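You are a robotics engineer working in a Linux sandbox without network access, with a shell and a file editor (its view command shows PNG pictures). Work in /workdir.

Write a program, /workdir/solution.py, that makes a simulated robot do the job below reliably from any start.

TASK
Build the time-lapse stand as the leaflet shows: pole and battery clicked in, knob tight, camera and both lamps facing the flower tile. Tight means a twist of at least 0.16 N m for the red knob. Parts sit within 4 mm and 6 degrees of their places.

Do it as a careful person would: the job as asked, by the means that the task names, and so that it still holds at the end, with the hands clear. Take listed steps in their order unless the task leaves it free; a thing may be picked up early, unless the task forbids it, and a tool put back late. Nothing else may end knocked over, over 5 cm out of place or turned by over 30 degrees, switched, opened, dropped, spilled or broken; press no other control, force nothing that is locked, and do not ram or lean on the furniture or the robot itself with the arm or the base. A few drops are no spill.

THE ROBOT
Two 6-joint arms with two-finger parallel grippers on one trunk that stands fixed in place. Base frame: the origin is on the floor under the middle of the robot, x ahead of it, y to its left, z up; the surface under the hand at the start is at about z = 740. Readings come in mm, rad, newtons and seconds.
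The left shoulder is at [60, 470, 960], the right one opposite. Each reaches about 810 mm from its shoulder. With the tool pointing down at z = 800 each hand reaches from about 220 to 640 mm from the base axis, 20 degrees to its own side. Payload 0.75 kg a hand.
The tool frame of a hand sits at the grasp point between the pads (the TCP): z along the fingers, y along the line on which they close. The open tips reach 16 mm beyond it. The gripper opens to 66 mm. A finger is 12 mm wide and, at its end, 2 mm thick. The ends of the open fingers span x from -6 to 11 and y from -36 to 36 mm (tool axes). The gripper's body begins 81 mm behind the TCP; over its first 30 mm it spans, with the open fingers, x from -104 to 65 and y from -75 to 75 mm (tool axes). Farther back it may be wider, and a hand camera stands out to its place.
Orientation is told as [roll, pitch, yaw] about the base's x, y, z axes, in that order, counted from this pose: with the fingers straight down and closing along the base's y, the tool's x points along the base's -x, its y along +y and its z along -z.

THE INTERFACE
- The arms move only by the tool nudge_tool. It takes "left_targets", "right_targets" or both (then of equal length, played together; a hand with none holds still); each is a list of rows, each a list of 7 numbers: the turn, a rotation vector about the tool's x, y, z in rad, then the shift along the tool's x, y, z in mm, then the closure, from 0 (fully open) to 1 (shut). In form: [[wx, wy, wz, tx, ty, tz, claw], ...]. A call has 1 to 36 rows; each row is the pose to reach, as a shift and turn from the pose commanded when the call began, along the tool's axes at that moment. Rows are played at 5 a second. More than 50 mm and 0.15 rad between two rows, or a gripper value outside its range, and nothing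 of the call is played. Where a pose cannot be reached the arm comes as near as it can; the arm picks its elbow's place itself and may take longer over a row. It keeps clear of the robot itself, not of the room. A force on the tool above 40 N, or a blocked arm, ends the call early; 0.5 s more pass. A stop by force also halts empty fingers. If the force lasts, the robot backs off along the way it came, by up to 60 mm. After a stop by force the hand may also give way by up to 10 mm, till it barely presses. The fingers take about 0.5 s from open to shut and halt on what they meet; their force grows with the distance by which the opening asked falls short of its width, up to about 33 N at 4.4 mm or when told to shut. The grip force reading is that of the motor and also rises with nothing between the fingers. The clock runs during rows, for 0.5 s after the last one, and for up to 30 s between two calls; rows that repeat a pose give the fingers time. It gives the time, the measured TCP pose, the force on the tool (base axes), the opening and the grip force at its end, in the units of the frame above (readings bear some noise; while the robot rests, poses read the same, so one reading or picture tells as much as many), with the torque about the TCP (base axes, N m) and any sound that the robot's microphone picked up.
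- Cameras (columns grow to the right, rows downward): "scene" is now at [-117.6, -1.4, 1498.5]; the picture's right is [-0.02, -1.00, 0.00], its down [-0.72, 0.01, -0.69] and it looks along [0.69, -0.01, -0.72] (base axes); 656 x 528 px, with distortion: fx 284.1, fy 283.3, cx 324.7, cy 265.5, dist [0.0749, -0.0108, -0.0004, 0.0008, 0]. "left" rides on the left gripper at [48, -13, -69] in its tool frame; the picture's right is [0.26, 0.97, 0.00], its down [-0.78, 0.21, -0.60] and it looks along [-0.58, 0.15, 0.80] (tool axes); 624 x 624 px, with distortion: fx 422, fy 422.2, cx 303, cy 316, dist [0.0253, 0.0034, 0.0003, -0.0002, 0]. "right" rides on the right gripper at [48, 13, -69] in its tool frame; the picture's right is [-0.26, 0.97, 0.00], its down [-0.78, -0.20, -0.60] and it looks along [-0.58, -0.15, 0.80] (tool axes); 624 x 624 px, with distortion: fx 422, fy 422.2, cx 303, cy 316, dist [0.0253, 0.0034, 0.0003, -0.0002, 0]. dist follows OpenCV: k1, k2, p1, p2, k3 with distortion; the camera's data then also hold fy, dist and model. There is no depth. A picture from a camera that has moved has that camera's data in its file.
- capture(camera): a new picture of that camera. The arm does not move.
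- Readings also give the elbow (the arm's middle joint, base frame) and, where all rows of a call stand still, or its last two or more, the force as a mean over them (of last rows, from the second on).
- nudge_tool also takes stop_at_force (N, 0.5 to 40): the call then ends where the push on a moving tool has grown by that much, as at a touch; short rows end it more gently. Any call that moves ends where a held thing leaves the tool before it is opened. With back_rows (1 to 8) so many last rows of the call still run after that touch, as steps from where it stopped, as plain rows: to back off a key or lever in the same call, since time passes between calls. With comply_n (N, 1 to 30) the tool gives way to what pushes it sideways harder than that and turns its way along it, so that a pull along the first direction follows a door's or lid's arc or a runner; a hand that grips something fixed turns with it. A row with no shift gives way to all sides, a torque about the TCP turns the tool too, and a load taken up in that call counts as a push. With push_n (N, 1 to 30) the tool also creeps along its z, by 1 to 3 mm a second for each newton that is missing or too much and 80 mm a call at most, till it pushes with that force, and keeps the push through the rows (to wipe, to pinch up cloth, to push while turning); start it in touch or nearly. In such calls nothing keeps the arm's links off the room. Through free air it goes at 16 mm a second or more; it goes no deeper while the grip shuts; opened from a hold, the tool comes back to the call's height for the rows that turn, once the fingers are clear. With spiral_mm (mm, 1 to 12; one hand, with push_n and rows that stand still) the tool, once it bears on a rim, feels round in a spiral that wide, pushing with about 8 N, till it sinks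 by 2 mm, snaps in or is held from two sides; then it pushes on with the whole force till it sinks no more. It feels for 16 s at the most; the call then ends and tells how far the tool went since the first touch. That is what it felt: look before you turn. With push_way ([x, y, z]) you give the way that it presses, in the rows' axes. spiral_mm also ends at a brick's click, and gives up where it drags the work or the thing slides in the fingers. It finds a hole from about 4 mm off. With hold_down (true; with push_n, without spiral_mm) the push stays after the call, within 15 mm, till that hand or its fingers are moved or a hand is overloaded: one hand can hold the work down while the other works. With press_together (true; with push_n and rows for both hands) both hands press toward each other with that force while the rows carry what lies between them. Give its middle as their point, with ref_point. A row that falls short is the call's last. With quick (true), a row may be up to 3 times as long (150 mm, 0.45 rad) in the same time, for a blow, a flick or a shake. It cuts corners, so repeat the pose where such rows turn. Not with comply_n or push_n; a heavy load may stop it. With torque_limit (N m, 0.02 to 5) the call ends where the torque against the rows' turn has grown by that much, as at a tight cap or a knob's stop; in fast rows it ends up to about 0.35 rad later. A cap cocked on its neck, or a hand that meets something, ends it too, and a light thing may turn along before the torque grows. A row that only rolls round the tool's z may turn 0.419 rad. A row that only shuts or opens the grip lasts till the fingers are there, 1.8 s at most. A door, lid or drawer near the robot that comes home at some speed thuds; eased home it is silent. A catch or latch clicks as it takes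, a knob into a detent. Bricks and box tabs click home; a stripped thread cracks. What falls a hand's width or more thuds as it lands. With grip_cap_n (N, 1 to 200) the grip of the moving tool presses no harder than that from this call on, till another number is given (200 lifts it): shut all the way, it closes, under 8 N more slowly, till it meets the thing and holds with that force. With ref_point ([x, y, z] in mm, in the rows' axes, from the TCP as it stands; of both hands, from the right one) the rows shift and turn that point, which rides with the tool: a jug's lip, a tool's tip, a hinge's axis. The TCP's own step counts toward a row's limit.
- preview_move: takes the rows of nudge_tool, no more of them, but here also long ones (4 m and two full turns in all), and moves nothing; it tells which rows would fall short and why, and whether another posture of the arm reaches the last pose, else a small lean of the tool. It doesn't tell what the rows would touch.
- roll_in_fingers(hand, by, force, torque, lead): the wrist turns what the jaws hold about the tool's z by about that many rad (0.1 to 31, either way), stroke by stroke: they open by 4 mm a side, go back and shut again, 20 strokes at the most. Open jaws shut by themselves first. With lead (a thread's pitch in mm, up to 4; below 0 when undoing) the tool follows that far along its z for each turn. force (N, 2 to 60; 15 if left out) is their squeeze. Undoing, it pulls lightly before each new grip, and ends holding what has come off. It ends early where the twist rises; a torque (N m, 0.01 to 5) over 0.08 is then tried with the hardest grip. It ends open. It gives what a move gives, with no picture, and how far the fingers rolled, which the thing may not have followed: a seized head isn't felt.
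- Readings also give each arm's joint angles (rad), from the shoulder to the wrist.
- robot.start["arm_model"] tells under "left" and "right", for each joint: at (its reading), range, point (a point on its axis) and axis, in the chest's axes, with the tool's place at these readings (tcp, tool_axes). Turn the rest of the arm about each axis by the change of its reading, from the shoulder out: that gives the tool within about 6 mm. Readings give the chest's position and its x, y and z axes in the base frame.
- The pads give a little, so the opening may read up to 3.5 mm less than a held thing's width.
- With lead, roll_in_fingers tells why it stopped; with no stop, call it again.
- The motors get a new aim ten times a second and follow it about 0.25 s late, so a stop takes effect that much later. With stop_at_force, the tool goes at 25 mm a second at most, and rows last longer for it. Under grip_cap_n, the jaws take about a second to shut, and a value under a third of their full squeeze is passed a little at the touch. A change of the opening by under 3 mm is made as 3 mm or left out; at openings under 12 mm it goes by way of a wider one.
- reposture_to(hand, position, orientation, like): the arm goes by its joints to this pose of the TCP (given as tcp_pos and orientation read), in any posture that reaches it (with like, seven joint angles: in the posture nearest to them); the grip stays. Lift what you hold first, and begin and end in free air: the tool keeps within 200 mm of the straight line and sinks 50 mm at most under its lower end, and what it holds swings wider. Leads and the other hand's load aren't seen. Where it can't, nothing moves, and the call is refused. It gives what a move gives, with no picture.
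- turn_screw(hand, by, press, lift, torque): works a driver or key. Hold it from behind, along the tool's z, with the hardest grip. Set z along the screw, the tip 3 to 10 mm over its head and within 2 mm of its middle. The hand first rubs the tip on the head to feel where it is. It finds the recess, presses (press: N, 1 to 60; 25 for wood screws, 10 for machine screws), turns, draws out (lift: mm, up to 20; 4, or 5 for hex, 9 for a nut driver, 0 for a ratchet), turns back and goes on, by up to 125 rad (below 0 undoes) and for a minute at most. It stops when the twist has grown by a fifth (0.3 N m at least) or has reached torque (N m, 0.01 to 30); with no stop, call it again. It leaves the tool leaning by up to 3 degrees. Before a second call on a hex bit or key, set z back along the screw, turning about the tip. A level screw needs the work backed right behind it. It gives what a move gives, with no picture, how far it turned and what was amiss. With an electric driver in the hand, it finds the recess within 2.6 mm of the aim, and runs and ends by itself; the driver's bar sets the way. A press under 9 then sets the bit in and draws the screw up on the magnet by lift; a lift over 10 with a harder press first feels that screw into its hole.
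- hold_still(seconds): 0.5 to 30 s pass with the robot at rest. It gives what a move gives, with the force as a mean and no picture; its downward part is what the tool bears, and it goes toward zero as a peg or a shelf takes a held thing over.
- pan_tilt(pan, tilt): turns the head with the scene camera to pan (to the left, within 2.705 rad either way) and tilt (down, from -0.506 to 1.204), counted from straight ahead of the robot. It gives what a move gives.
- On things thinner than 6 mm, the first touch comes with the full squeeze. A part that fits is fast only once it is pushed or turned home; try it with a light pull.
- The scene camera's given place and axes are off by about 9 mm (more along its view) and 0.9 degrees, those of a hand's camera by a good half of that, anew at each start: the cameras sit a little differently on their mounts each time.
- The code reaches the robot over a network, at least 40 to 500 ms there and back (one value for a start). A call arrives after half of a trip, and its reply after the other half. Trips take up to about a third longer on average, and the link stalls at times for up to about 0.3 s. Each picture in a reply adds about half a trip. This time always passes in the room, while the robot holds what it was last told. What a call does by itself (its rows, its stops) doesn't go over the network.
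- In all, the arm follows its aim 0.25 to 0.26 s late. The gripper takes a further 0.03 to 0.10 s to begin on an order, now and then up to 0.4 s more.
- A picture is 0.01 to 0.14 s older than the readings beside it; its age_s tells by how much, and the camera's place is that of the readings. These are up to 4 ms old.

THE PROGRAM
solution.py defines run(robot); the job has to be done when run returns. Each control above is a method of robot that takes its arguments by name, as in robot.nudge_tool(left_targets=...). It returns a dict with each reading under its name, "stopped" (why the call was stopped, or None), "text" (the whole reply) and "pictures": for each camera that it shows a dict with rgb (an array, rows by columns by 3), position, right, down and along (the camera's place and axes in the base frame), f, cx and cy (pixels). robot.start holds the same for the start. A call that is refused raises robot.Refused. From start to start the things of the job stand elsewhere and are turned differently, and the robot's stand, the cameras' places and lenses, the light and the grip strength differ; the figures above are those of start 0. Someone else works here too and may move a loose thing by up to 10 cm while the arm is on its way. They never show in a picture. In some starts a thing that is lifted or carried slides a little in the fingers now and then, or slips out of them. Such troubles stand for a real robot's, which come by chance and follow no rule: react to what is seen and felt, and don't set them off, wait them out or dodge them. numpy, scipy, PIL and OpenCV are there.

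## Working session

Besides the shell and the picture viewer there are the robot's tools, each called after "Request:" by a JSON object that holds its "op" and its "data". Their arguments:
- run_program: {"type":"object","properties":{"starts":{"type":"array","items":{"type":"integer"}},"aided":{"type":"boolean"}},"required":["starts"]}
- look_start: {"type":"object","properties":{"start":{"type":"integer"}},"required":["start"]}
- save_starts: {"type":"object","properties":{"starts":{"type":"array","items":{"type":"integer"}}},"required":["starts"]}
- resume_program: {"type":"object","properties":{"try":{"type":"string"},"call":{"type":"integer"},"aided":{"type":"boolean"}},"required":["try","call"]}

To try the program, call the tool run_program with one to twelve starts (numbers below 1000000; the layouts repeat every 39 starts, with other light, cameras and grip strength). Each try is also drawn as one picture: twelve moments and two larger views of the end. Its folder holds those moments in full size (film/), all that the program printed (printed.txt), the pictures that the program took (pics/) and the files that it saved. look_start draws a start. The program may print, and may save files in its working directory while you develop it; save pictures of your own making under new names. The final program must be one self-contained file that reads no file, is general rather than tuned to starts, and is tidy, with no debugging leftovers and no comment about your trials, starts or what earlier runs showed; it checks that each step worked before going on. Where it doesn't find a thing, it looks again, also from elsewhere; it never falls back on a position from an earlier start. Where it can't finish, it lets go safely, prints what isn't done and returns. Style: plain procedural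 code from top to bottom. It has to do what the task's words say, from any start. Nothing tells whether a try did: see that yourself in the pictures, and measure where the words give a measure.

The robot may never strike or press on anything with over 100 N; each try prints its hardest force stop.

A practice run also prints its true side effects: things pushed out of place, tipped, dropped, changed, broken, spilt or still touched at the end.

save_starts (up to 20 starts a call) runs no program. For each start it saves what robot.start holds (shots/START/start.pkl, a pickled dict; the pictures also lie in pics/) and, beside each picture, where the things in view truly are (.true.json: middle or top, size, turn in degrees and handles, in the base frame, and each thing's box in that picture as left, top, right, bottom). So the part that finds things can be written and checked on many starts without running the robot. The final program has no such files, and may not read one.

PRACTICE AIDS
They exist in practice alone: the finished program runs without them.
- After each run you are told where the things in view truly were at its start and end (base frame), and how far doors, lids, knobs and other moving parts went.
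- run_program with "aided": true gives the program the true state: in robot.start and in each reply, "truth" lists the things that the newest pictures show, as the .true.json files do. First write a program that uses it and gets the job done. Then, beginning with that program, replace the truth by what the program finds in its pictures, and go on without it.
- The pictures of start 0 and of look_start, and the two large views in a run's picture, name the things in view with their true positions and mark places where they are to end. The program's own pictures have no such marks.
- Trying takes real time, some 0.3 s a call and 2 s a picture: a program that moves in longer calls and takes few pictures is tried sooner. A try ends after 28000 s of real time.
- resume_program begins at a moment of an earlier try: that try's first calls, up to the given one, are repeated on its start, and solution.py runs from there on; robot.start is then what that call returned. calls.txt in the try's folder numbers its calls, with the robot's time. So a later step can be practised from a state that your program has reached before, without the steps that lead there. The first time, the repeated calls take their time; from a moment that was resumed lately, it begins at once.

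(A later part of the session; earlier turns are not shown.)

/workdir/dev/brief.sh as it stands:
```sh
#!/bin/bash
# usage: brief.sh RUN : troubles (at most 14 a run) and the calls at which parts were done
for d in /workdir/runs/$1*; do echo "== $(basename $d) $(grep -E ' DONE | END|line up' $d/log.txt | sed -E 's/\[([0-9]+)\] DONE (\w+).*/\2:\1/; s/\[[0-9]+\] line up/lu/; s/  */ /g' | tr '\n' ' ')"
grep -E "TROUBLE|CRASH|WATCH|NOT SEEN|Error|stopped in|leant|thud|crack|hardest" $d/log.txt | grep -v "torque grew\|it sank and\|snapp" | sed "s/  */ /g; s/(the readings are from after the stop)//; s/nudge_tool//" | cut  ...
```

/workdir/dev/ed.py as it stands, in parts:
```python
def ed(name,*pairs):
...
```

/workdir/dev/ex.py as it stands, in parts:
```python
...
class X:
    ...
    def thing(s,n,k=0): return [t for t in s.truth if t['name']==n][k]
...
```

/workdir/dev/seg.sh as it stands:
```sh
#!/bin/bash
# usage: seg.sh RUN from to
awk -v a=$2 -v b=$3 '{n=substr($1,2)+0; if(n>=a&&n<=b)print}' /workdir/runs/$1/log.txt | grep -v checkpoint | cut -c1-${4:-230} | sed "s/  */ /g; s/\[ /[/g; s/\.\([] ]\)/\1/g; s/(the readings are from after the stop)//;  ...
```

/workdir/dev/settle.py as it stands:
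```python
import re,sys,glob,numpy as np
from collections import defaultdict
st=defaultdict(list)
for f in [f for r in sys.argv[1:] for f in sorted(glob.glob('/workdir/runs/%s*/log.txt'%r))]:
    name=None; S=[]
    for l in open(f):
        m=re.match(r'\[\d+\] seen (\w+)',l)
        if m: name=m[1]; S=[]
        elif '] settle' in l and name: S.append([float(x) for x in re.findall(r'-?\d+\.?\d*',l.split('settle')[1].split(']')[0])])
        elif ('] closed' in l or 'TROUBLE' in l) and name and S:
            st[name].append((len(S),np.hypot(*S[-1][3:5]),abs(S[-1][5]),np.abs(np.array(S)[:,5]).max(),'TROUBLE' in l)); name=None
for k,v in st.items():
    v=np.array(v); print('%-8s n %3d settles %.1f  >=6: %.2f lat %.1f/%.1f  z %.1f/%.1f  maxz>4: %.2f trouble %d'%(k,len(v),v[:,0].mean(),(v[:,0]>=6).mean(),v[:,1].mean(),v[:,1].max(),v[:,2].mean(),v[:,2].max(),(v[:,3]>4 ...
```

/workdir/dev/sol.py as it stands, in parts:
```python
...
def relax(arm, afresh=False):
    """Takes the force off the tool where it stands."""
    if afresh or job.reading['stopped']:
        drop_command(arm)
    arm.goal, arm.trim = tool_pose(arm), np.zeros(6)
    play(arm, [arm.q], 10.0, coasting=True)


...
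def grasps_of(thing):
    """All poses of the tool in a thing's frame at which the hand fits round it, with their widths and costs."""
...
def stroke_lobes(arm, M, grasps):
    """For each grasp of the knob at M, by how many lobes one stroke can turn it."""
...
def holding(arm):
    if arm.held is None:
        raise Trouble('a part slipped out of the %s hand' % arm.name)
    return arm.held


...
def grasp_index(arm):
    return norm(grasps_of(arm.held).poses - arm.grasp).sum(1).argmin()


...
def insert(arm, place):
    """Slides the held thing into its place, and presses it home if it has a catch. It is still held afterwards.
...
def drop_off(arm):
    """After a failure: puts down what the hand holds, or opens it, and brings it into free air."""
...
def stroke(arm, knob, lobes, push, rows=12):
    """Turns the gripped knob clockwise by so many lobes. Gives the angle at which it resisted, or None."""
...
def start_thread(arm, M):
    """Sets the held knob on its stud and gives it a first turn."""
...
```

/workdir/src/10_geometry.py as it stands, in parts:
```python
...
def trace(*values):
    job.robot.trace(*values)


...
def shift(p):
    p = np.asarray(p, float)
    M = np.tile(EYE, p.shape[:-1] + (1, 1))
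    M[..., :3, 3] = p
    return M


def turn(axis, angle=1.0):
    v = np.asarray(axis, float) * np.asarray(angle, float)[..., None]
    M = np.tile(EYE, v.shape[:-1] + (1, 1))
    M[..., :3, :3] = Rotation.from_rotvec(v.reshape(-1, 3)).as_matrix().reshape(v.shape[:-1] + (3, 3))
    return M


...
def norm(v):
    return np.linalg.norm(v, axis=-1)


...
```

Request:
{"op": "run_program", "data": {"starts": [69,39,48,50,51,53,54,55]}}

```text
start 69: the program ran to its end; ended at 1979 s after 972 calls; force stops 0; side effects: none; picture: runs/059_start69/film.png
truly, at the start (base frame, mm): stand base middle [458.0, 95.0, 763.0], turned -90.0 degrees; flower tile middle [292.0, -202.0, 754.0], turned -23.0 degrees; camera boom middle [427.0, -84.0, 765.0], turned 92.0 degrees; counterweight middle [335.0, 404.0, 756.0], turned 179.0 degrees; little camera middle [617.0, -181.0, 758.0], turned 22.0 degrees; little lamp middle [500.0, 345.0, 800.0], turned -90.0 degrees; little lamp middle [420.0, 344.0, 800.0], turned -90.0 degrees; orange battery middle [440.0, 417.0, 759.0], turned -169.0 degrees; square pole middle [501.0, 440.0, 833.0], turned -90.0 degrees; red knob middle [362.0, 340.0, 758.0], turned -77.0 degrees; boom and camera board middle [408.0, -165.0, 748.0], turned -90.0 degrees; pole and lamp board middle [431.0, 394.0, 750.0], turned -90.0 degrees; camera stand leaflet middle [703.0, 178.0, 873.0], turned -84.0 degrees
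truly, at the end (base frame, mm): stand base middle [311.0, 71.0, 763.0], turned -88.0 degrees; flower tile middle [271.0, 70.0, 768.0], turned -178.0 degrees; camera boom middle [343.0, 71.0, 919.0], turned -88.0 degrees; counterweight middle [427.0, 75.0, 921.0], turned 145.0 degrees; little camera middle [270.0, 69.0, 912.0], turned 92.0 degrees; little lamp middle [268.0, 164.0, 814.0], turned 2.0 degrees; little lamp middle [274.0, -26.0, 814.0], turned -178.0 degrees; orange battery middle [378.0, -5.0, 778.0], turned 91.0 degrees; square pole middle [376.0, 73.0, 847.0], turned -88.0 degrees; red knob middle [376.0, 73.0, 937.0], turned 92.0 degrees; pole and lamp board middle [430.0, 395.0, 750.0], turned -90.0 degrees
The stand is built.

start 39: the program ran to its end; ended at 1262 s after 701 calls; force stops 0; side effects: none; picture: runs/059_start39/film.png
truly, at the start (base frame, mm): stand base middle [415.0, -11.0, 763.0], turned -89.0 degrees; flower tile middle [305.0, -213.0, 754.0], turned -110.0 degrees; camera boom middle [479.0, -193.0, 765.0], turned -86.0 degrees; counterweight middle [321.0, 266.0, 756.0], turned 87.0 degrees; little camera middle [682.0, -246.0, 758.0], turned 0.0 degrees; little lamp middle [439.0, 257.0, 764.0], turned 67.0 degrees; little lamp middle [440.0, 167.0, 755.0], turned 89.0 degrees; orange battery middle [389.0, 260.0, 759.0], turned -155.0 degrees; square pole middle [490.0, 299.0, 833.0], turned -95.0 degrees; red knob middle [345.0, 175.0, 758.0], turned 26.0 degrees; pole and lamp board middle [416.0, 259.0, 750.0], turned -94.0 degrees; boom and camera board middle [408.0, -265.0, 748.0], turned -90.0 degrees; camera stand leaflet middle [746.0, 109.0, 873.0], turned -108.0 degrees
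truly, at the end (base frame, mm): stand base middle [301.0, -13.0, 763.0], turned -89.0 degrees; flower tile middle [260.0, -14.0, 768.0], turned 1.0 degrees; camera boom middle [334.0, -12.0, 919.0], turned -88.0 degrees; counterweight middle [417.0, -9.0, 920.0], turned -40.0 degrees; little camera middle [261.0, -15.0, 912.0], turned 91.0 degrees; little lamp middle [259.0, 82.0, 814.0], turned 1.0 degrees; little lamp middle [263.0, -109.0, 814.0], turned -179.0 degrees; orange battery middle [368.0, -89.0, 778.0], turned -88.0 degrees; square pole middle [366.0, -11.0, 847.0], turned -89.0 degrees; red knob middle [366.0, -11.0, 937.0], turned -88.0 degrees; boom and camera board middle [408.0, -265.0, 748.0], turned -90.0 degrees; pole and lamp board middle [416.0, 259.0, 750.0], turned -94.0 degrees
The stand is built.

start 48: the program ran to its end; ended at 1515 s after 766 calls; force stops 0; side effects: none; picture: runs/059_start48/film.png
truly, at the start (base frame, mm): stand base middle [528.0, 129.0, 763.0], turned -179.0 degrees; flower tile middle [419.0, -234.0, 754.0], turned -76.0 degrees; camera boom middle [463.0, -122.0, 765.0], turned -80.0 degrees; counterweight middle [419.0, 438.0, 756.0], turned -27.0 degrees; little camera middle [664.0, -250.0, 758.0], turned -74.0 degrees; little lamp middle [576.0, 347.0, 755.0], turned 70.0 degrees; little lamp middle [465.0, 356.0, 755.0], turned -110.0 degrees; orange battery middle [503.0, 433.0, 759.0], turned -16.0 degrees; square pole middle [578.0, 395.0, 833.0], turned -90.0 degrees; red knob middle [554.0, 275.0, 758.0], turned 55.0 degrees; boom and camera board middle [469.0, -174.0, 748.0], turned -80.0 degrees; pole and lamp board middle [508.0, 350.0, 750.0], turned -90.0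 degrees
truly, at the end (base frame, mm): stand base middle [435.0, 144.0, 763.0], turned 178.0 degrees; flower tile middle [436.0, 184.0, 768.0], turned -92.0 degrees; camera boom middle [434.0, 111.0, 919.0], turned 178.0 degrees; counterweight middle [430.0, 27.0, 921.0], turned 79.0 degrees; little camera middle [437.0, 184.0, 912.0], turned -3.0 degrees; little lamp middle [341.0, 187.0, 814.0], turned 88.0 degrees; little lamp middle [532.0, 180.0, 814.0], turned -92.0 degrees; orange battery middle [355.0, 82.0, 778.0], turned 178.0 degrees; square pole middle [433.0, 79.0, 847.0], turned -92.0 degrees; red knob middle [433.0, 79.0, 937.0], turned 171.0 degrees; pole and lamp board middle [507.0, 350.0, 750.0], turned -90.0 degrees
The stand is built.

start 50: the program ran to its end; ended at 1179 s after 615 calls; force stops 0; side effects: none; picture: runs/059_start50/film.png
truly, at the start (base frame, mm): stand base middle [443.0, -82.0, 763.0], turned 7.0 degrees; flower tile middle [300.0, -422.0, 753.0], turned -86.0 degrees; camera boom middle [448.0, -276.0, 765.0], turned 85.0 degrees; counterweight middle [306.0, 222.0, 756.0], turned 121.0 degrees; little camera middle [478.0, -365.0, 765.0], turned -90.0 degrees; little lamp middle [460.0, 190.0, 800.0], turned -136.0 degrees; little lamp middle [382.0, 178.0, 755.0], turned -64.0 degrees; orange battery middle [328.0, 82.0, 756.0], turned 90.0 degrees; square pole middle [478.0, 245.0, 833.0], turned -90.0 degrees; red knob middle [515.0, 106.0, 758.0], turned 96.0 degrees; boom and camera board middle [408.0, -315.0, 748.0], turned -90.0 degrees; pole and lamp board middle [408.0, 200.0, 750.0], turned -90.0 degrees
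truly, at the end (base frame, mm): stand base middle [371.0, -107.0, 763.0], turned -1.0 degrees; flower tile middle [370.0, -147.0, 768.0], turned 179.0 degrees; camera boom middle [371.0, -75.0, 919.0], turned -1.0 degrees; counterweight middle [372.0, 10.0, 920.0], turned -54.0 degrees; little camera middle [370.0, -148.0, 913.0], turned -1.0 degrees; little lamp middle [275.0, -146.0, 814.0], turned 89.0 degrees; little lamp middle [465.0, -149.0, 814.0], turned -91.0 degrees; orange battery middle [450.0, -43.0, 778.0], turned 0.0 degrees; square pole middle [372.0, -42.0, 847.0], turned -91.0 degrees; red knob middle [372.0, -42.0, 937.0], turned 178.0 degrees; boom and camera board middle [408.0, -315.0, 748.0], turned -90.0 degrees; pole and lamp board middle [403.0, 201.0, 750.0], turned -89.0 degrees
The stand is built.

start 51: the program ran to its end; ended at 1389 s after 708 calls; force stops 0; side effects: none; picture: runs/059_start51/film.png
truly, at the start (base frame, mm): stand base middle [526.0, -55.0, 763.0], turned -20.0 degrees; flower tile middle [395.0, -404.0, 754.0], turned -68.0 degrees; camera boom middle [438.0, -261.0, 765.0], turned -85.0 degrees; counterweight middle [393.0, 274.0, 756.0], turned 92.0 degrees; little camera middle [543.0, -419.0, 761.0], turned 114.0 degrees; little lamp middle [527.0, 122.0, 755.0], turned 82.0 degrees; little lamp middle [552.0, 188.0, 752.0], turned 90.0 degrees; orange battery middle [448.0, 245.0, 764.0], turned -90.0 degrees; square pole middle [528.0, 245.0, 833.0], turned -90.0 degrees; red knob middle [356.0, 179.0, 758.0], turned -58.0 degrees; pole and lamp board middle [458.0, 200.0, 750.0], turned -90.0 degrees; boom and camera board middle [440.0, -313.0, 748.0], turned -85.0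 degrees
truly, at the end (base frame, mm): stand base middle [390.0, -10.0, 763.0], turned -3.0 degrees; flower tile middle [388.0, -50.0, 768.0], turned 177.0 degrees; camera boom middle [391.0, 23.0, 919.0], turned -3.0 degrees; counterweight middle [395.0, 107.0, 920.0], turned -161.0 degrees; little camera middle [388.0, -50.0, 912.0], turned 177.0 degrees; little lamp middle [483.0, -56.0, 814.0], turned -93.0 degrees; little lamp middle [293.0, -46.0, 814.0], turned 87.0 degrees; orange battery middle [471.0, 50.0, 779.0], turned -3.0 degrees; square pole middle [393.0, 54.0, 847.0], turned 177.0 degrees; red knob middle [393.0, 54.0, 937.0], turned 114.0 degrees; boom and camera board middle [440.0, -313.0, 748.0], turned -85.0 degrees
The stand is built.

start 53: the program ran to its end; ended at 1862 s after 956 calls; force stops 0; side effects: none; picture: runs/059_start53/film.png
truly, at the start (base frame, mm): stand base middle [475.0, -12.0, 763.0], turned -93.0 degrees; flower tile middle [367.0, -359.0, 754.0], turned -100.0 degrees; camera boom middle [380.0, -232.0, 765.0], turned -70.0 degrees; counterweight middle [371.0, 343.0, 756.0], turned 155.0 degrees; little camera middle [658.0, -321.0, 758.0], turned -122.0 degrees; little lamp middle [502.0, 183.0, 753.0], turned -19.0 degrees; little lamp middle [370.0, 187.0, 752.0], turned -72.0 degrees; orange battery middle [444.0, 323.0, 759.0], turned -157.0 degrees; square pole middle [536.0, 294.0, 833.0], turned -91.0 degrees; red knob middle [389.0, 264.0, 758.0], turned -74.0 degrees; pole and lamp board middle [466.0, 250.0, 750.0], turned -91.0 degrees; boom and camera board middle [460.0, -273.0, 748.0], turned -87.0 degrees
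truly, at the end (base frame, mm): stand base middle [364.0, -25.0, 763.0], turned -94.0 degrees; flower tile middle [325.0, -23.0, 768.0], turned 86.0 degrees; camera boom middle [397.0, -27.0, 919.0], turned -94.0 degrees; counterweight middle [480.0, -33.0, 921.0], turned -73.0 degrees; little camera middle [324.0, -21.0, 912.0], turned -94.0 degrees; little lamp middle [330.0, 73.0, 814.0], turned -3.0 degrees; little lamp middle [318.0, -118.0, 814.0], turned 176.0 degrees; orange battery middle [424.0, -107.0, 778.0], turned 87.0 degrees; square pole middle [429.0, -29.0, 847.0], turned -93.0 degrees; red knob middle [429.0, -29.0, 937.0], turned -153.0 degrees; boom and camera board middle [460.0, -273.0, 748.0], turned -87.0 degrees; pole and lamp board middle [467.0, 249.0, 750.0], turned -91.0 degrees
The stand is built.

start 54: the program ran to its end; ended at 1226 s after 720 calls; force stops 0; side effects: none; picture: runs/059_start54/film.png
truly, at the start (base frame, mm): stand base middle [523.0, -55.0, 763.0], turned -90.0 degrees; flower tile middle [404.0, -402.0, 754.0], turned -110.0 degrees; camera boom middle [486.0, -291.0, 765.0], turned -84.0 degrees; counterweight middle [456.0, 257.0, 756.0], turned -98.0 degrees; little camera middle [628.0, -344.0, 761.0], turned 17.0 degrees; little lamp middle [569.0, 113.0, 800.0], turned 50.0 degrees; little lamp middle [515.0, 153.0, 800.0], turned -98.0 degrees; orange battery middle [530.0, 247.0, 764.0], turned -98.0 degrees; square pole middle [609.0, 236.0, 833.0], turned -98.0 degrees; red knob middle [420.0, 182.0, 758.0], turned 92.0 degrees; pole and lamp board middle [533.0, 201.0, 750.0], turned -98.0 degrees; boom and camera board middle [488.0, -343.0, 748.0], turned -84.0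 degrees
truly, at the end (base frame, mm): stand base middle [410.0, -113.0, 763.0], turned -83.0 degrees; flower tile middle [370.0, -118.0, 768.0], turned 97.0 degrees; camera boom middle [443.0, -109.0, 919.0], turned -83.0 degrees; counterweight middle [525.0, -99.0, 920.0], turned -109.0 degrees; little camera middle [370.0, -118.0, 912.0], turned 97.0 degrees; little lamp middle [359.0, -23.0, 814.0], turned 7.0 degrees; little lamp middle [383.0, -213.0, 814.0], turned -173.0 degrees; orange battery middle [484.0, -182.0, 778.0], turned 97.0 degrees; square pole middle [475.0, -105.0, 847.0], turned -172.0 degrees; red knob middle [475.0, -105.0, 937.0], turned -91.0 degrees; boom and camera board middle [488.0, -343.0, 748.0], turned -84.0 degrees
The stand is built.

start 55: the program ran to its end; ended at 1131 s after 655 calls; force stops 0; side effects: none; picture: runs/059_start55/film.png
truly, at the start (base frame, mm): stand base middle [411.0, -62.0, 763.0], turned -88.0 degrees; flower tile middle [302.0, -360.0, 754.0], turned 66.0 degrees; camera boom middle [477.0, -279.0, 765.0], turned 94.0 degrees; counterweight middle [337.0, 272.0, 756.0], turned 77.0 degrees; little camera middle [588.0, -405.0, 758.0], turned -105.0 degrees; little lamp middle [519.0, 127.0, 752.0], turned -72.0 degrees; little lamp middle [428.0, 185.0, 762.0], turned 117.0 degrees; orange battery middle [412.0, 255.0, 764.0], turned -92.0 degrees; square pole middle [492.0, 252.0, 833.0], turned -92.0 degrees; red knob middle [322.0, 180.0, 758.0], turned 179.0 degrees; pole and lamp board middle [420.0, 210.0, 750.0], turned -92.0 degrees; boom and camera board middle [408.0, -315.0, 748.0], turned -90.0 degrees
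truly, at the end (base frame, mm): stand base middle [347.0, -67.0, 763.0], turned -92.0 degrees; flower tile middle [306.0, -66.0, 768.0], turned 178.0 degrees; camera boom middle [379.0, -69.0, 919.0], turned -92.0 degrees; counterweight middle [463.0, -72.0, 921.0], turned -144.0 degrees; little camera middle [306.0, -66.0, 911.0], turned 88.0 degrees; little lamp middle [310.0, 29.0, 814.0], turned -2.0 degrees; little lamp middle [304.0, -161.0, 814.0], turned 176.0 degrees; orange battery middle [409.0, -148.0, 779.0], turned -91.0 degrees; square pole middle [412.0, -70.0, 847.0], turned -91.0 degrees; red knob middle [412.0, -70.0, 937.0], turned -32.0 degrees; boom and camera board middle [408.0, -315.0, 748.0], turned -90.0 degrees; pole and lamp board middle [420.0, 210.0, 750.0], turned -92.0 degrees
The stand is built.
```

```bash
cd /workdir; dev/brief.sh 059 140 8; python dev/settle.py 059; for d in runs/059*; do grep -E "torque" $d/log.txt | tail -2 | cut -c1-190; done | head -8
```

```text
== 059_start39 battery:160 tile:185 lamp:238 lamp:314 pole:343 boom:368 knob:616 camera:665 weight:693 lu [1.9 0.4] [701] END 
[374] TROUBLE the knob is not where it was
== 059_start48 battery:156 tile:209 lamp:263 lamp:338 pole:366 boom:420 knob:625 camera:727 weight:757 lu [-0.1 0.1] [766] END 
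[654] TROUBLE no free way for the left arm
[662] TROUBLE no free way for the left arm
[672] TROUBLE no free way for the left arm
== 059_start50 battery:139 tile:167 lamp:220 lamp:283 pole:314 boom:340 knob:531 camera:560 weight:589 lu [4.8 5.3] lu [-0.3 0.1] [615] END 
== 059_start51 battery:149 tile:180 lamp:260 lamp:316 pole:349 boom:377 knob:601 camera:649 weight:678 lu [-2.8 -2.6] lu [0.7 0.7] [708] END 
[384] TROUBLE the knob is not where it was
[557] TROUBLE the fingers do not get round the knob
== 059_start53 battery:156 tile:184 lamp:241 lamp:268 pole:300 boom:331 knob:878 camera:911 weight:947 lu [-1.3 -0.9] [956] END 
[356]  {} | heard: thud
[364] TROUBLE the knob is not where it was
== 059_start54 battery:178 tile:202 lamp:237 lamp:262 pole:300 boom:330 knob:616 camera:660 weight:711 lu [-0.8 -0.6] [720] END 
== 059_start55 battery:141 tile:166 lamp:219 lamp:250 pole:284 boom:312 knob:516 camera:540 weight:632 lu [-3.2 -3.5] lu [ 0.4 -0.2] [655] END 
[318] TROUBLE the knob is not where it was
[588] TROUBLE the right camera has no free view of [457. -74. 909.]
== 059_start69 battery:350 tile:379 lamp:457 lamp:546 pole:617 boom:642 knob:845 camera:905 weight:942 lu [5.7 4.5] lu [0.5 0.3] [972] END 
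[507] TROUBLE no free way for the right arm
[556] TROUBLE the fingers did not close on the pole
[851] TROUBLE the camera is not where it was
base     n  14 settles 3.1  >=6: 0.00 lat 0.7/1.5  z 0.7/1.2  maxz>4: 0.00 trouble 0
battery  n  17 settles 2.9  >=6: 0.06 lat 0.8/2.4  z 0.5/1.2  maxz>4: 0.00 trouble 0
tile     n   9 settles 2.8  >=6: 0.00 lat 0.6/0.9  z 0.6/1.3  maxz>4: 0.00 trouble 0
lamp     n  31 settles 3.1  >=6: 0.03 lat 0.7/1.3  z 0.6/2.1  maxz>4: 0.00 trouble 0
pole     n  12 settles 3.8  >=6: 0.08 lat 1.2/2.9  z 0.9/2.6  maxz>4: 0.08 trouble 0
boom     n  10 settles 2.8  >=6: 0.00 lat 0.9/1.7  z 0.7/1.1  maxz>4: 0.00 trouble 0
knob     n 152 settles 3.3  >=6: 0.06 lat 0.8/2.1  z 0.9/6.2  maxz>4: 0.34 trouble 1
camera   n  17 settles 3.6  >=6: 0.12 lat 1.0/3.4  z 0.6/2.1  maxz>4: 0.00 trouble 0
weight   n  12 settles 3.2  >=6: 0.00 lat 0.8/1.7  z 0.9/1.7  maxz>4: 0.00 trouble 0
[593]     nudge_tool {'torque_limit': 0.3} | stopped in row 28 (right hand): the torque grew by the amount asked; 
[609]     nudge_tool {'torque_limit': 0.3} | stopped in row 3 (right hand): the torque grew by the amount asked; 
[604]     nudge_tool {'torque_limit': 0.3} | stopped in row 15 (left hand): the torque grew by the amount asked; 
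[618]     nudge_tool {'torque_limit': 0.3} | stopped in row 3 (left hand): the torque grew by the amount asked; 
[510]     nudge_tool {'torque_limit': 0.3} | stopped in row 15 (right hand): the torque grew by the amount asked; 
[524]     nudge_tool {'torque_limit': 0.3} | stopped in row 3 (right hand): the torque grew by the amount asked; 
[580]     nudge_tool {'torque_limit': 0.3} | stopped in row 15 (left hand): the torque grew by the amount asked; 
[594]     nudge_tool {'torque_limit': 0.3} | stopped in row 4 (left hand): the torque grew by the amount asked; 
```

```bash
cd /workdir; for s in "39 369 384" "51 378 392" "55 313 326" "53 332 372" "69 846 858"; do set -- $s; echo "-- $1"; dev/seg.sh 059_start$1 $2 $3 140 | grep -v "travel\|settle"; done; echo; dev/seg.sh 059_start48 626 690 140 | grep -v "travel\|settle"; sed -n 1,58p src/64_survey.py
```

```text
-- 39
[372] plan knob [339 173 757] yaw 86 tilt 1 6.67 l w35 z27 21>22 to [360 -11]S
[374] last fit 0.26 0.02 81.2
[374] TROUBLE the knob is not where it was
[383] plan knob [334 203 758] yaw 86 tilt 3 6.78 l w35 z27 24>22 to [359 -12]S
-- 51
[382] plan knob [350 181 757] yaw 63 tilt 0 3.85 l w35 z27 15>14 to [392 54]S
[384] last fit 0.17 0.04 78.2
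[384] TROUBLE the knob is not where it was
[392] plan knob [385 217 757] yaw 63 tilt 3 3.97 l w35 z27 19>22 to [392 54]S
-- 55
[316] plan knob [314 178 757] yaw -2 tilt 1 8.7 l w35 z27 36>37 to [405 -72]S
[318] last fit 0.87 0.25 90.2
[318] TROUBLE the knob is not where it was
[326] plan knob [315 177 757] yaw -1 tilt 0 8.81 l w35 z27 37>37 to [405 -72]S
-- 53
[335] plan knob [382 263 757] yaw -74 tilt 1 7.79 l w35 z27 29>29 to [422 -27]S
[337] seen knob 0.88 87 [-0 -0.5 -1 0.9 -0.1 1 ]
[341] closed left 35.3 32.6 [0.1 0.3 0 -0.7 0.9 -1.6]
[343] grip knob 0.85 81 [0 -0.1 -0 1.7 0.1 -2.8]
[346] grip knob 0.85 81 [-0 -1 0 0.3 0 0 ]
[346] holder boom 0.81 131 [0 -0.2 0.6 -0.5 -0.2 -0.3]
[350] hover 1 [0.1 -0.2 0.5 0.6 0.8 -0.8]
[353] knob down [-0.2 -0.7 -0 2.4 -0.9 9.9] [-1.9 2.9 -2.2]
[354] stroke 1 59.91 [-0.3 -1 -0.3] [-8.7 10.1 1.6] [-0.03, -0.17, 0.11] 32.6
[356] nudge_tool {} | heard: thud
[362] last fit 0.27 0.01 83.0
[364] TROUBLE the knob is not where it was
-- 69
[849] plan camera [617 -185 757] yaw 22 tilt 0 10.58 r w40 z36 29>30 to [310 -346]; r w56 z30 45>44 to [274 67]S
[851] last fit 0.14 0.33 244.04
[851] TROUBLE the camera is not where it was

[629] plan camera [660 -252 756] yaw 106 tilt 1 13.11 r w56 z36 30>30 to [382 -141]; l w56 z30 45>44 to [434 182]S
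[631] seen camera 0.94 244 [-0.6 -0.4 -0 0.3 -0.2 0.5]
[637] closed right 56.0 55.4 [0 -0.1 0.2 -2.1 -0.3 -0.7]
[639] grip camera 0.92 247 [-0 0 -0 0.4 -0.1 -0.5]
[641] grip camera 0.91 247 [-0 0.1 0 0 0 -0 ]
[645] put down camera [0.2 0.2 0.2 1.4 0.7 -0.5]
[653] plan camera [383 -140 764] yaw -174 tilt 0 8.32 l w56 z30 45>44 to [434 182]S
[654] TROUBLE no free way for the left arm
[662] plan camera [383 -139 764] yaw -174 tilt 1 9.62 l w56 z29 51>52 to [434 182]S
[662] TROUBLE no free way for the left arm
[670] plan camera [383 -139 764] yaw -174 tilt 0 10.91 l w56 z30 45>44 to [434 182]S
[672] TROUBLE no free way for the left arm
[680] plan camera [383 -140 764] yaw -174 tilt 1 10.91 r w40 z36 7>7 to [324 -19]; l w56 z35 7>7 to [434 182]S
[682] seen camera 0.99 245 [-0.4 -0.7 0.1 0.6 0.5 0.2]
[687] closed right 40.0 39.4 [-0.2 0.2 0.1 -0.1 -0.4 0.3]
[689] grip camera 0.93 245 [0 0 -0 0.2 -0.1 -0.7]
# ---------------------------------------------------------------- looking round

PARTS = ['battery', 'knob', 'tile', 'camera', 'boom', 'pole', 'lamp', 'lamp', 'weight']
# The least edge score and surface score at which a fit is believed.
LEAST = {'pole': (0.5, 0.0), 'lamp board': (0.45, 0.4), 'weight': (0.62, 0.25), 'tile': (0.68, 0.25),
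         'camera': (0.62, 0.25), 'leaflet': (0.6, 0.2)}


def middle(thing):
    return apply(thing.pose, thing.shape.middle)


def free_arm(point):
    """The nearer arm, or the other one if that holds something."""
    arm = job.arms[int(point[1] < 0)]
    return arm if arm.held is None else other_arm(arm)


def look(arm, target, distance, earlier=(), lowest=0.9, bend=0.0):
    """Takes a picture of the target, from above or unlike the earlier ones. bend values unlike joint angles."""
    target = np.asarray(target, float)
    if arm.held is None and arm.opening < OPEN - 3:
        set_opening(arm, OPEN)
    for scale in (1, 1.25, 0.8, 1.6, 2):
        q, ways = viewpoints(arm, target, distance * scale, lowest)
        if len(q):
            break
    else:
        raise Trouble('the %s camera has no free view of %s' % (arm.name, target.round()))
    unlike = [norm(ways - unit(target - v.pivot)) + bend * norm((q - v.q) * [2, 2, 2, 1, 1, 0.5]) for v in earlier]
    worth = (np.min(unlike, 0) if earlier else -2 * ways[:, 2]) - 0.1 * np.abs(q - arm.q).max(1)
    travel(arm, q[worth.argmax()])
    return snapshot(arm)


def look_round(arm, target, distance, count, earlier=(), lowest=0.9):
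    views = list(earlier)
    for _ in range(count):
        views.append(look(arm, target, distance, views, lowest))
    return views


def believed(thing, result):
    score, skin = LEAST.get(thing.name, (0.68, 0.35))
    return (result is not None and result.amount > 12 and result.score > score
            and (result.skin >= skin or result.score > 0.88 and result.amount > 40))


def measure(thing, views, spread=(0.06, 3.0)):
    """Fits a thing near where it is thought to be. Gives the fit, or None if the thing is not there."""
    spread = np.repeat(spread, 3)
    if RESTS[thing.name] is FLAT or thing.seat is not None:
        spread[[0, 1, 5]] = 0.004, 0.004, 0.8
    result = fit(thing.shape, thing.pose, views, spread, [thing])
    result.skin = skin_score(thing, result)
    job.last_fit = (result.score, result.skin, result.amount)
    return result if believed(thing, result) else None
```

```bash
cd /workdir; for d in runs/05[6-9]_*; do grep -B3 -A2 "knob down" $d/log.txt | grep -E "hover|knob down|stroke" | sed -E 's/^\[[0-9]+\] //; s/  */ /g; s/\[ /[/g' | cut -c1-62 | tr '\n' ' ' | sed -E 's/(stroke [0-9] [0-9.]+ \[[^]]*\])[^h]*/\1\n/g' | sed "s|^|$(basename $d) |"; done | cut -c1-200
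```

```text
056_start1 hover 0 [-0. -0.2 -0.2 0.2 0.2 1. ] knob down [-0.3 0.3 -0.7 0.6 1.4 7.4] [3.2 2.9 -0.8] stroke 2 119.33 [-0.9 1.1 -0.8]
056_start5 hover 0 [-0. -0.1 -0.1 0.8 -0.1 0.3] knob down [-0.1 0.3 0.1 -0.8 0.3 6.9] [-3.2 5.7 -6.5] stroke 1 59.84 [0.8 -0.3 -0.1]
057_start10 hover 0 [-0.3 -0.2 -0.1 -0.6 -0.7 1.4] knob down [0.3 -0.1 -0.8 0.3 -1. 7.9] [-2.9 4.4 -4.9] stroke 2 119.9 [0.3 0.6 -0.4]
057_start29 hover 0 [0.2 0.1 0.3 -0.7 0.4 0.7] knob down [0.1 0.1 -0.6 -0.1 -1. 7.4] [-1. -1.4 -1.4] stroke 3 179.84 [-1.1 1.1 -0.6]
057_start32 hover 5 [0.2 0.1 -0.2 -0.8 -0.6 -1. ] knob down [0.2 0.5 0.4 -0.7 -0.6 6.6] [4.9 -7.9 3.2] stroke 1 59.86 [0.7 0.1 0.3]
057_start34 hover 0 [0.2 -0.4 0.1 0.8 -0.3 4.1] knob down [-0.1 0.1 -0.1 0.1 0. 6.7] [-1.4 -1.6 -1.9] stroke 2 119.55 [-0.6 1. -0.2]
057_start4 hover 0 [0. -0.1 -0.1 -0.8 -0.2 2. ] knob down [0.2 -0.3 -0.7 -0. -1.7 10.1] [-3.2 -2.2 -1.4] stroke 2 119.59 [-0.9 1.1 -2.4]
057_start7 hover 0 [-0.4 -0.3 0.1 0.3 0.5 2.4] knob down [-0.6 0.1 0.3 -0.3 -0.8 9. ] [-0.3 0.6 1.2] stroke 3 -179.94 [-0.4 0.7 -1.1] [-9.8 11.7 -0.2] [-0.37, -0.0 058_start13 hover 0 [-0.4 -0.2 0.1 -
058_start2 hover 0 [-0.3 -0.2 0.1 -0.2 -1. 4.2] knob down [0. 0. 0.3 -0.1 0.9 7. ] [-2. 2.6 -0.4] stroke 1 60.34 [1.2 0.6 -0.1]
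058_start42 hover 0 [-0.5 -0.2 -0.1 0.2 -0.4 3. ] knob down [0.1 -0.1 0.2 -0.4 -0.4 11.2] [-0.8 1.3 -1. ] stroke 3 179.67 [0.1 1.4 -2.6]
058_start45 hover 0 [0.1 -0. -0. -0.6 0.3 0.9] knob down [0.3 -0.1 -0.2 0.7 0.9 10.5] [-0.4 -0.2 -1.3] stroke 2 120.53 [-1.8 0.2 -2.8]
058_start47 hover 0 [-0.6 -0.1 -0.1 0. -0.7 5.8] knob down [-0.2 0.2 1. 0.3 -1.4 7.9] [-5.9 14.4 -7.4] stroke 2 120.15 [0.3 -1.7 -0.4]
058_start57 hover 0 [-0.3 -0.1 -0.1 -0.3 -0. 1.4] knob down [-0.5 -0. 0.2 -0.7 -0.5 8.3] [-1.3 1.9 -1.4] stroke 2 119.99 [1.1 -1.5 -0.2]
058_start69 hover 0 [-0.2 0.1 -0. 0.5 0.6 -0.6] knob down [0.3 0.3 0.2 -0.2 1.2 7.5] [1.7 -1.3 0.5] stroke 3 179.95 [0.5 -2.1 -0.8]
058_start69 here is no place to put the knob down TROUBLE in recover there is no place to put the knob down TROUBLE in recover there is no place to put the knob down TROUBLE in recover there is no pla
059_start39 hover 0 [-0.2 0. -0.2 -0.7 -0.9 1.9] knob down [-0.1 -0.3 0.3 -0. 0.4 7.2] [-0.3 0.6 -0.3] stroke 1 60.25 [1.2 0.1 -0.3]
059_start48 hover 1 [0.3 -0. -0.2 -0.2 -0.4 -0.2] knob down [0. -0.1 0.1 -0. -0.7 9.9] [3. -4.7 0.6] stroke 2 119.96 [2.1 -0.3 -1.2]
059_start50 hover 0 [-0.1 0.1 0.1 -1.1 0. -1. ] knob down [-0.3 0.3 0.5 -0.2 -1.1 6.2] [-2.6 7.4 -3.8] stroke 2 119.71 [1.8 0.5 -0.4]
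059_start51 hover 0 [-0.3 -0.1 -0. 0.5 -0.1 1.6] knob down [-0.1 0.4 0.1 -0.4 0. 9. ] [-1.6 1.4 0.1] stroke 2 120.48 [-0.3 0.6 -1. ]
059_start53 hover 1 [0.1 -0.2 0.5 0.6 0.8 -0.8] knob down [-0.2 -0.7 -0. 2.4 -0.9 9.9] [-1.9 2.9 -2.2] stroke 1 59.91 [-0.3 -1. -0.3]
059_start53 hover 2 [0. 0.1 -0.1 -0.6 0.6 1.5] knob down [-0.1 -0. 0. 0.4 -1. 9.1] [-4.6 -5.6 -1.9] stroke 1 59.8 [-0.6 0.6 0.3]
059_start54 hover 2 [-0. -0.1 0.2 0.5 0.4 0.8] knob down [-0. 0.4 -0.6 -0. 0.4 10.1] [5.2 4. 1.3] stroke 2 120.11 [-0.1 0.1 -2.5]
059_start55 hover 0 [0.1 0. -0.2 0.3 -0.1 1.8] knob down [-0.2 -0. 0.2 0. -0.4 7.2] [0. -0.1 2.3] stroke 1 60.04 [0.4 0.1 -0.4]
059_start69 hover 0 [-0.4 -0.2 -0. 0.6 0.3 3.1] knob down [0. -0.1 0. -0.5 0.6 9.8] [6.1 -7.2 0.8] stroke 3 -180.0 [1.6 -1.3 -0.3] [10.8 -14.2 3. ] [0.01, 0.04,  
```

```bash
cd /workdir; cat > /tmp/e.py <<'EOF'
import sys; sys.path.insert(0,'/workdir/dev')
from ed import ed
ed('80', """        if thing.name == 'knob':
            return start_thread(arm, rim @ shift(-place.depth * Z))
""", "", """        odds *= 1 -""", """        if thing.name == 'knob':
            relax(arm, afresh=True)
            if norm(landed[:2]) < 1.8 or attempt > 3:
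                return start_thread(arm)
            continue
        odds *= 1 -""")
ed('87', ("def start_thread(", "def knob_offset"), '''def start_thread(arm):
    """Gives the held knob, which stands on its stud, a first turn."""
    knob = holding(arm)
    lobes = stroke_lobes(arm, knob.pose, grasps_of(knob))[grasp_index(arm)]
    arm.held = None
    stroke(arm, knob, max(lobes, 1), 2.0)


''')
ed('90', """        for _ in range(4):
            try:
                drop_off(arm)
                break
            except Trouble as trouble:
                trace('TROUBLE in recover', trouble)
""", """        for _ in range(4):
            try:
                drop_off(arm)
                break
            except Trouble as trouble:
                report(trouble)
""", """def recover():""", """def report(trouble):
    print('A step failed and is made good: %s.' % trouble)
    trace('TROUBLE', trouble)


def recover():""", "            trace('TROUBLE', trouble)\n            if move", "            report(trouble)\n            if move")
ed('85', "trace('TROUBLE', trouble)", "report(trouble)")
ed('95', "trace('TROUBLE', trouble)", "report(trouble)")
EOF
python /tmp/e.py && python dev/build.py; cat src/10_geometry.py | sed -n 28,120p; cat src/62_calibrate.py; sed -n 58,94p src/64_survey.py
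```

```text
        vars(self).update(values)


job = Record()


def trace(*values):
    job.robot.trace(*values)


# ---------------------------------------------------------------- geometry

def shift(p):
    p = np.asarray(p, float)
    M = np.tile(EYE, p.shape[:-1] + (1, 1))
    M[..., :3, 3] = p
    return M


def turn(axis, angle=1.0):
    v = np.asarray(axis, float) * np.asarray(angle, float)[..., None]
    M = np.tile(EYE, v.shape[:-1] + (1, 1))
    M[..., :3, :3] = Rotation.from_rotvec(v.reshape(-1, 3)).as_matrix().reshape(v.shape[:-1] + (3, 3))
    return M


def inv(M):
    N = M.copy()
    N[..., :3, :3] = M[..., :3, :3].swapaxes(-1, -2)
    N[..., :3, 3:] = -N[..., :3, :3] @ M[..., :3, 3:]
    return N


def apply(M, P):
    if np.ndim(P) == 1:
        return M[..., :3, :3] @ P + M[..., :3, 3]
    return P @ M[..., :3, :3].swapaxes(-1, -2) + M[..., None, :3, 3]


def norm(v):
    return np.linalg.norm(v, axis=-1)


def unit(v):
    return v / np.maximum(norm(v), 1e-9)[..., None]


def rotvec(M):
    return Rotation.from_matrix(M[..., :3, :3].reshape(-1, 3, 3)).as_rotvec().reshape(M.shape[:-2] + (3,))


def twist(x, centre=np.zeros(3)):
    """The motion that turns by x[:3] about centre and shifts by x[3:]."""
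    return shift(centre + x[..., 3:]) @ turn(x[..., :3]) @ shift(-centre)


def untwist(M, centre=np.zeros(3)):
    return np.concatenate([rotvec(M), apply(M, centre) - centre], -1)


def between(A, B, count):
    """Poses on the straight way from A to B, without A."""
    x = untwist(B @ inv(A), A[:3, 3])
    return twist(np.linspace(0, 1, count + 1)[1:, None] * x, A[:3, 3]) @ A


def level(angle):
    return np.array([np.cos(angle), np.sin(angle), 0])


def heading(M):
    return np.arctan2(M[..., 1, 0], M[..., 0, 0])


def tilt(M):
    return np.arccos(np.clip(M[..., 2, 2], -1, 1))


def grid(*axes):
    return np.stack(np.meshgrid(*axes, indexing='ij'), -1).reshape(-1, len(axes))


def some(items, count):
    """At most count of the items, evenly spread."""
    return items[np.linspace(0, len(items) - 1, min(count, len(items))).astype(int)]


# ---------------------------------------------------------------- calibrating the arms

def sight(view, thing, wide):
    """Fits a known thing in one view whose own place is in doubt by up to wide rad."""
    local = inv(view.pose) @ thing.pose
    P, along = sharp_edges(thing.shape, local, view, blockers(view, [thing])[:1])
    if len(P) < 20:
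        return None
    steps = np.arange(-wide, wide + 1e-6, 0.012)
    turns = grid(steps, steps, np.linspace(-0.7, 0.7, 5) * wide)
    match = edge_match(view, P, along, turn(turns) @ local)
    fits = []
    for _ in range(3):
        best = turns[match.argmax()]
        match[norm(turns - best) < 0.03] = -1
        loose = Record(**{**vars(view), 'pose': view.pose @ turn(-best),
                                   'slack': np.diag(np.repeat([0.05, 20.0], 3) ** 2)})
        result = fit(thing.shape, thing.pose, [loose], [1e-4] * 6, [thing], (7, 5, 3, 2, 1.2, 0.8))
        fits.append((result.score * result.amount ** 0.3, result.score, inv(loose.pose) @ result.parts[0].pose))
        if result.score > 0.85:
            break
    _, score, local = max(fits, key=lambda f: f[0])
    return Record(q=view.q, local=local, score=score)


def on_table(x, y, angle):
    return shift([x, y, TABLE]) @ turn(Z, angle)


def calibrate(base):
    """Finds both arms' errors and the base's pose from all sightings of the base."""
    def misses(x):
        out = [x[3:] / np.tile(CALIBRATION_SPREAD, 2)]
        for arm, errors in zip(job.arms, x[3:].reshape(2, -1)):
            if arm.sightings:
                cameras = tool_pose(arm, np.array([s.q for s in arm.sightings]), errors) @ arm.mount
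                seen = cameras @ np.array([s.local for s in arm.sightings])
                out.append((untwist(inv(on_table(*x[:3])) @ seen) / np.repeat([0.004, 1.2], 3)).ravel())
        return np.concatenate(out)

    start = np.r_[base.pose[:2, 3], heading(base.pose), job.arms[0].errors, job.arms[1].errors]
    scale = np.r_[5, 5, 0.01, np.tile(CALIBRATION_SPREAD, 2)]
    x = least_squares(misses, start, x_scale=scale, loss='soft_l1', f_scale=2.5).x
    base.pose = on_table(*x[:3])
    for arm, errors in zip(job.arms, x[3:].reshape(2, -1)):
        arm.errors = errors
        arm.goal = tool_pose(arm, arm.aim)
        arm.doubt = (0.005, 1.5) if len(arm.sightings) > 3 else (0.03, 6.0)




def place_at(thing, M):
    """Notes a thing's pose. What is built on it goes along."""
    for other in job.things:
        if other.seat is thing:
            place_at(other, M @ inv(thing.pose) @ other.pose)
    thing.pose = M


def calibrate_arm(arm, base):
    """Measures the camera's mount and the arm's errors from views of the base in many postures."""
    views = [snapshot(arm), look(arm, [490, 20 * arm.side, TABLE], 450)]
    find_mount(arm, views)
    learn_table_colour(arm, views)
    del views[0]
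    for attempt in range(14):
        locate_view(views[-1])
        if base.pose is None:
            result = search(base, views[-1:], np.array([490, 0]), 260)
            base.pose = result.pose if result is not None and result.score > 0.6 else None
        sighting = base.pose is not None and sight(views[-1], base, 0.13 if len(arm.sightings) < 3 else 0.05)
        views[-1].maps.clear()
        if sighting and sighting.score > 0.75:
            arm.sightings.append(sighting)
            calibrate(base)
        elif not job.arms[0].sightings:
            base.pose = None
        if len(arm.sightings) == 7:
            return [v for v in views if not locate_view(v)]
        if base.pose is None:
            views.append(look(arm, [490, 0, TABLE], 450, views))
        else:
            views.append(look(arm, middle(base), 300 + 50 * (attempt % 2), views, 0.75, 3.0))
    raise Trouble('the base was not seen well by the %s camera' % arm.name)
```

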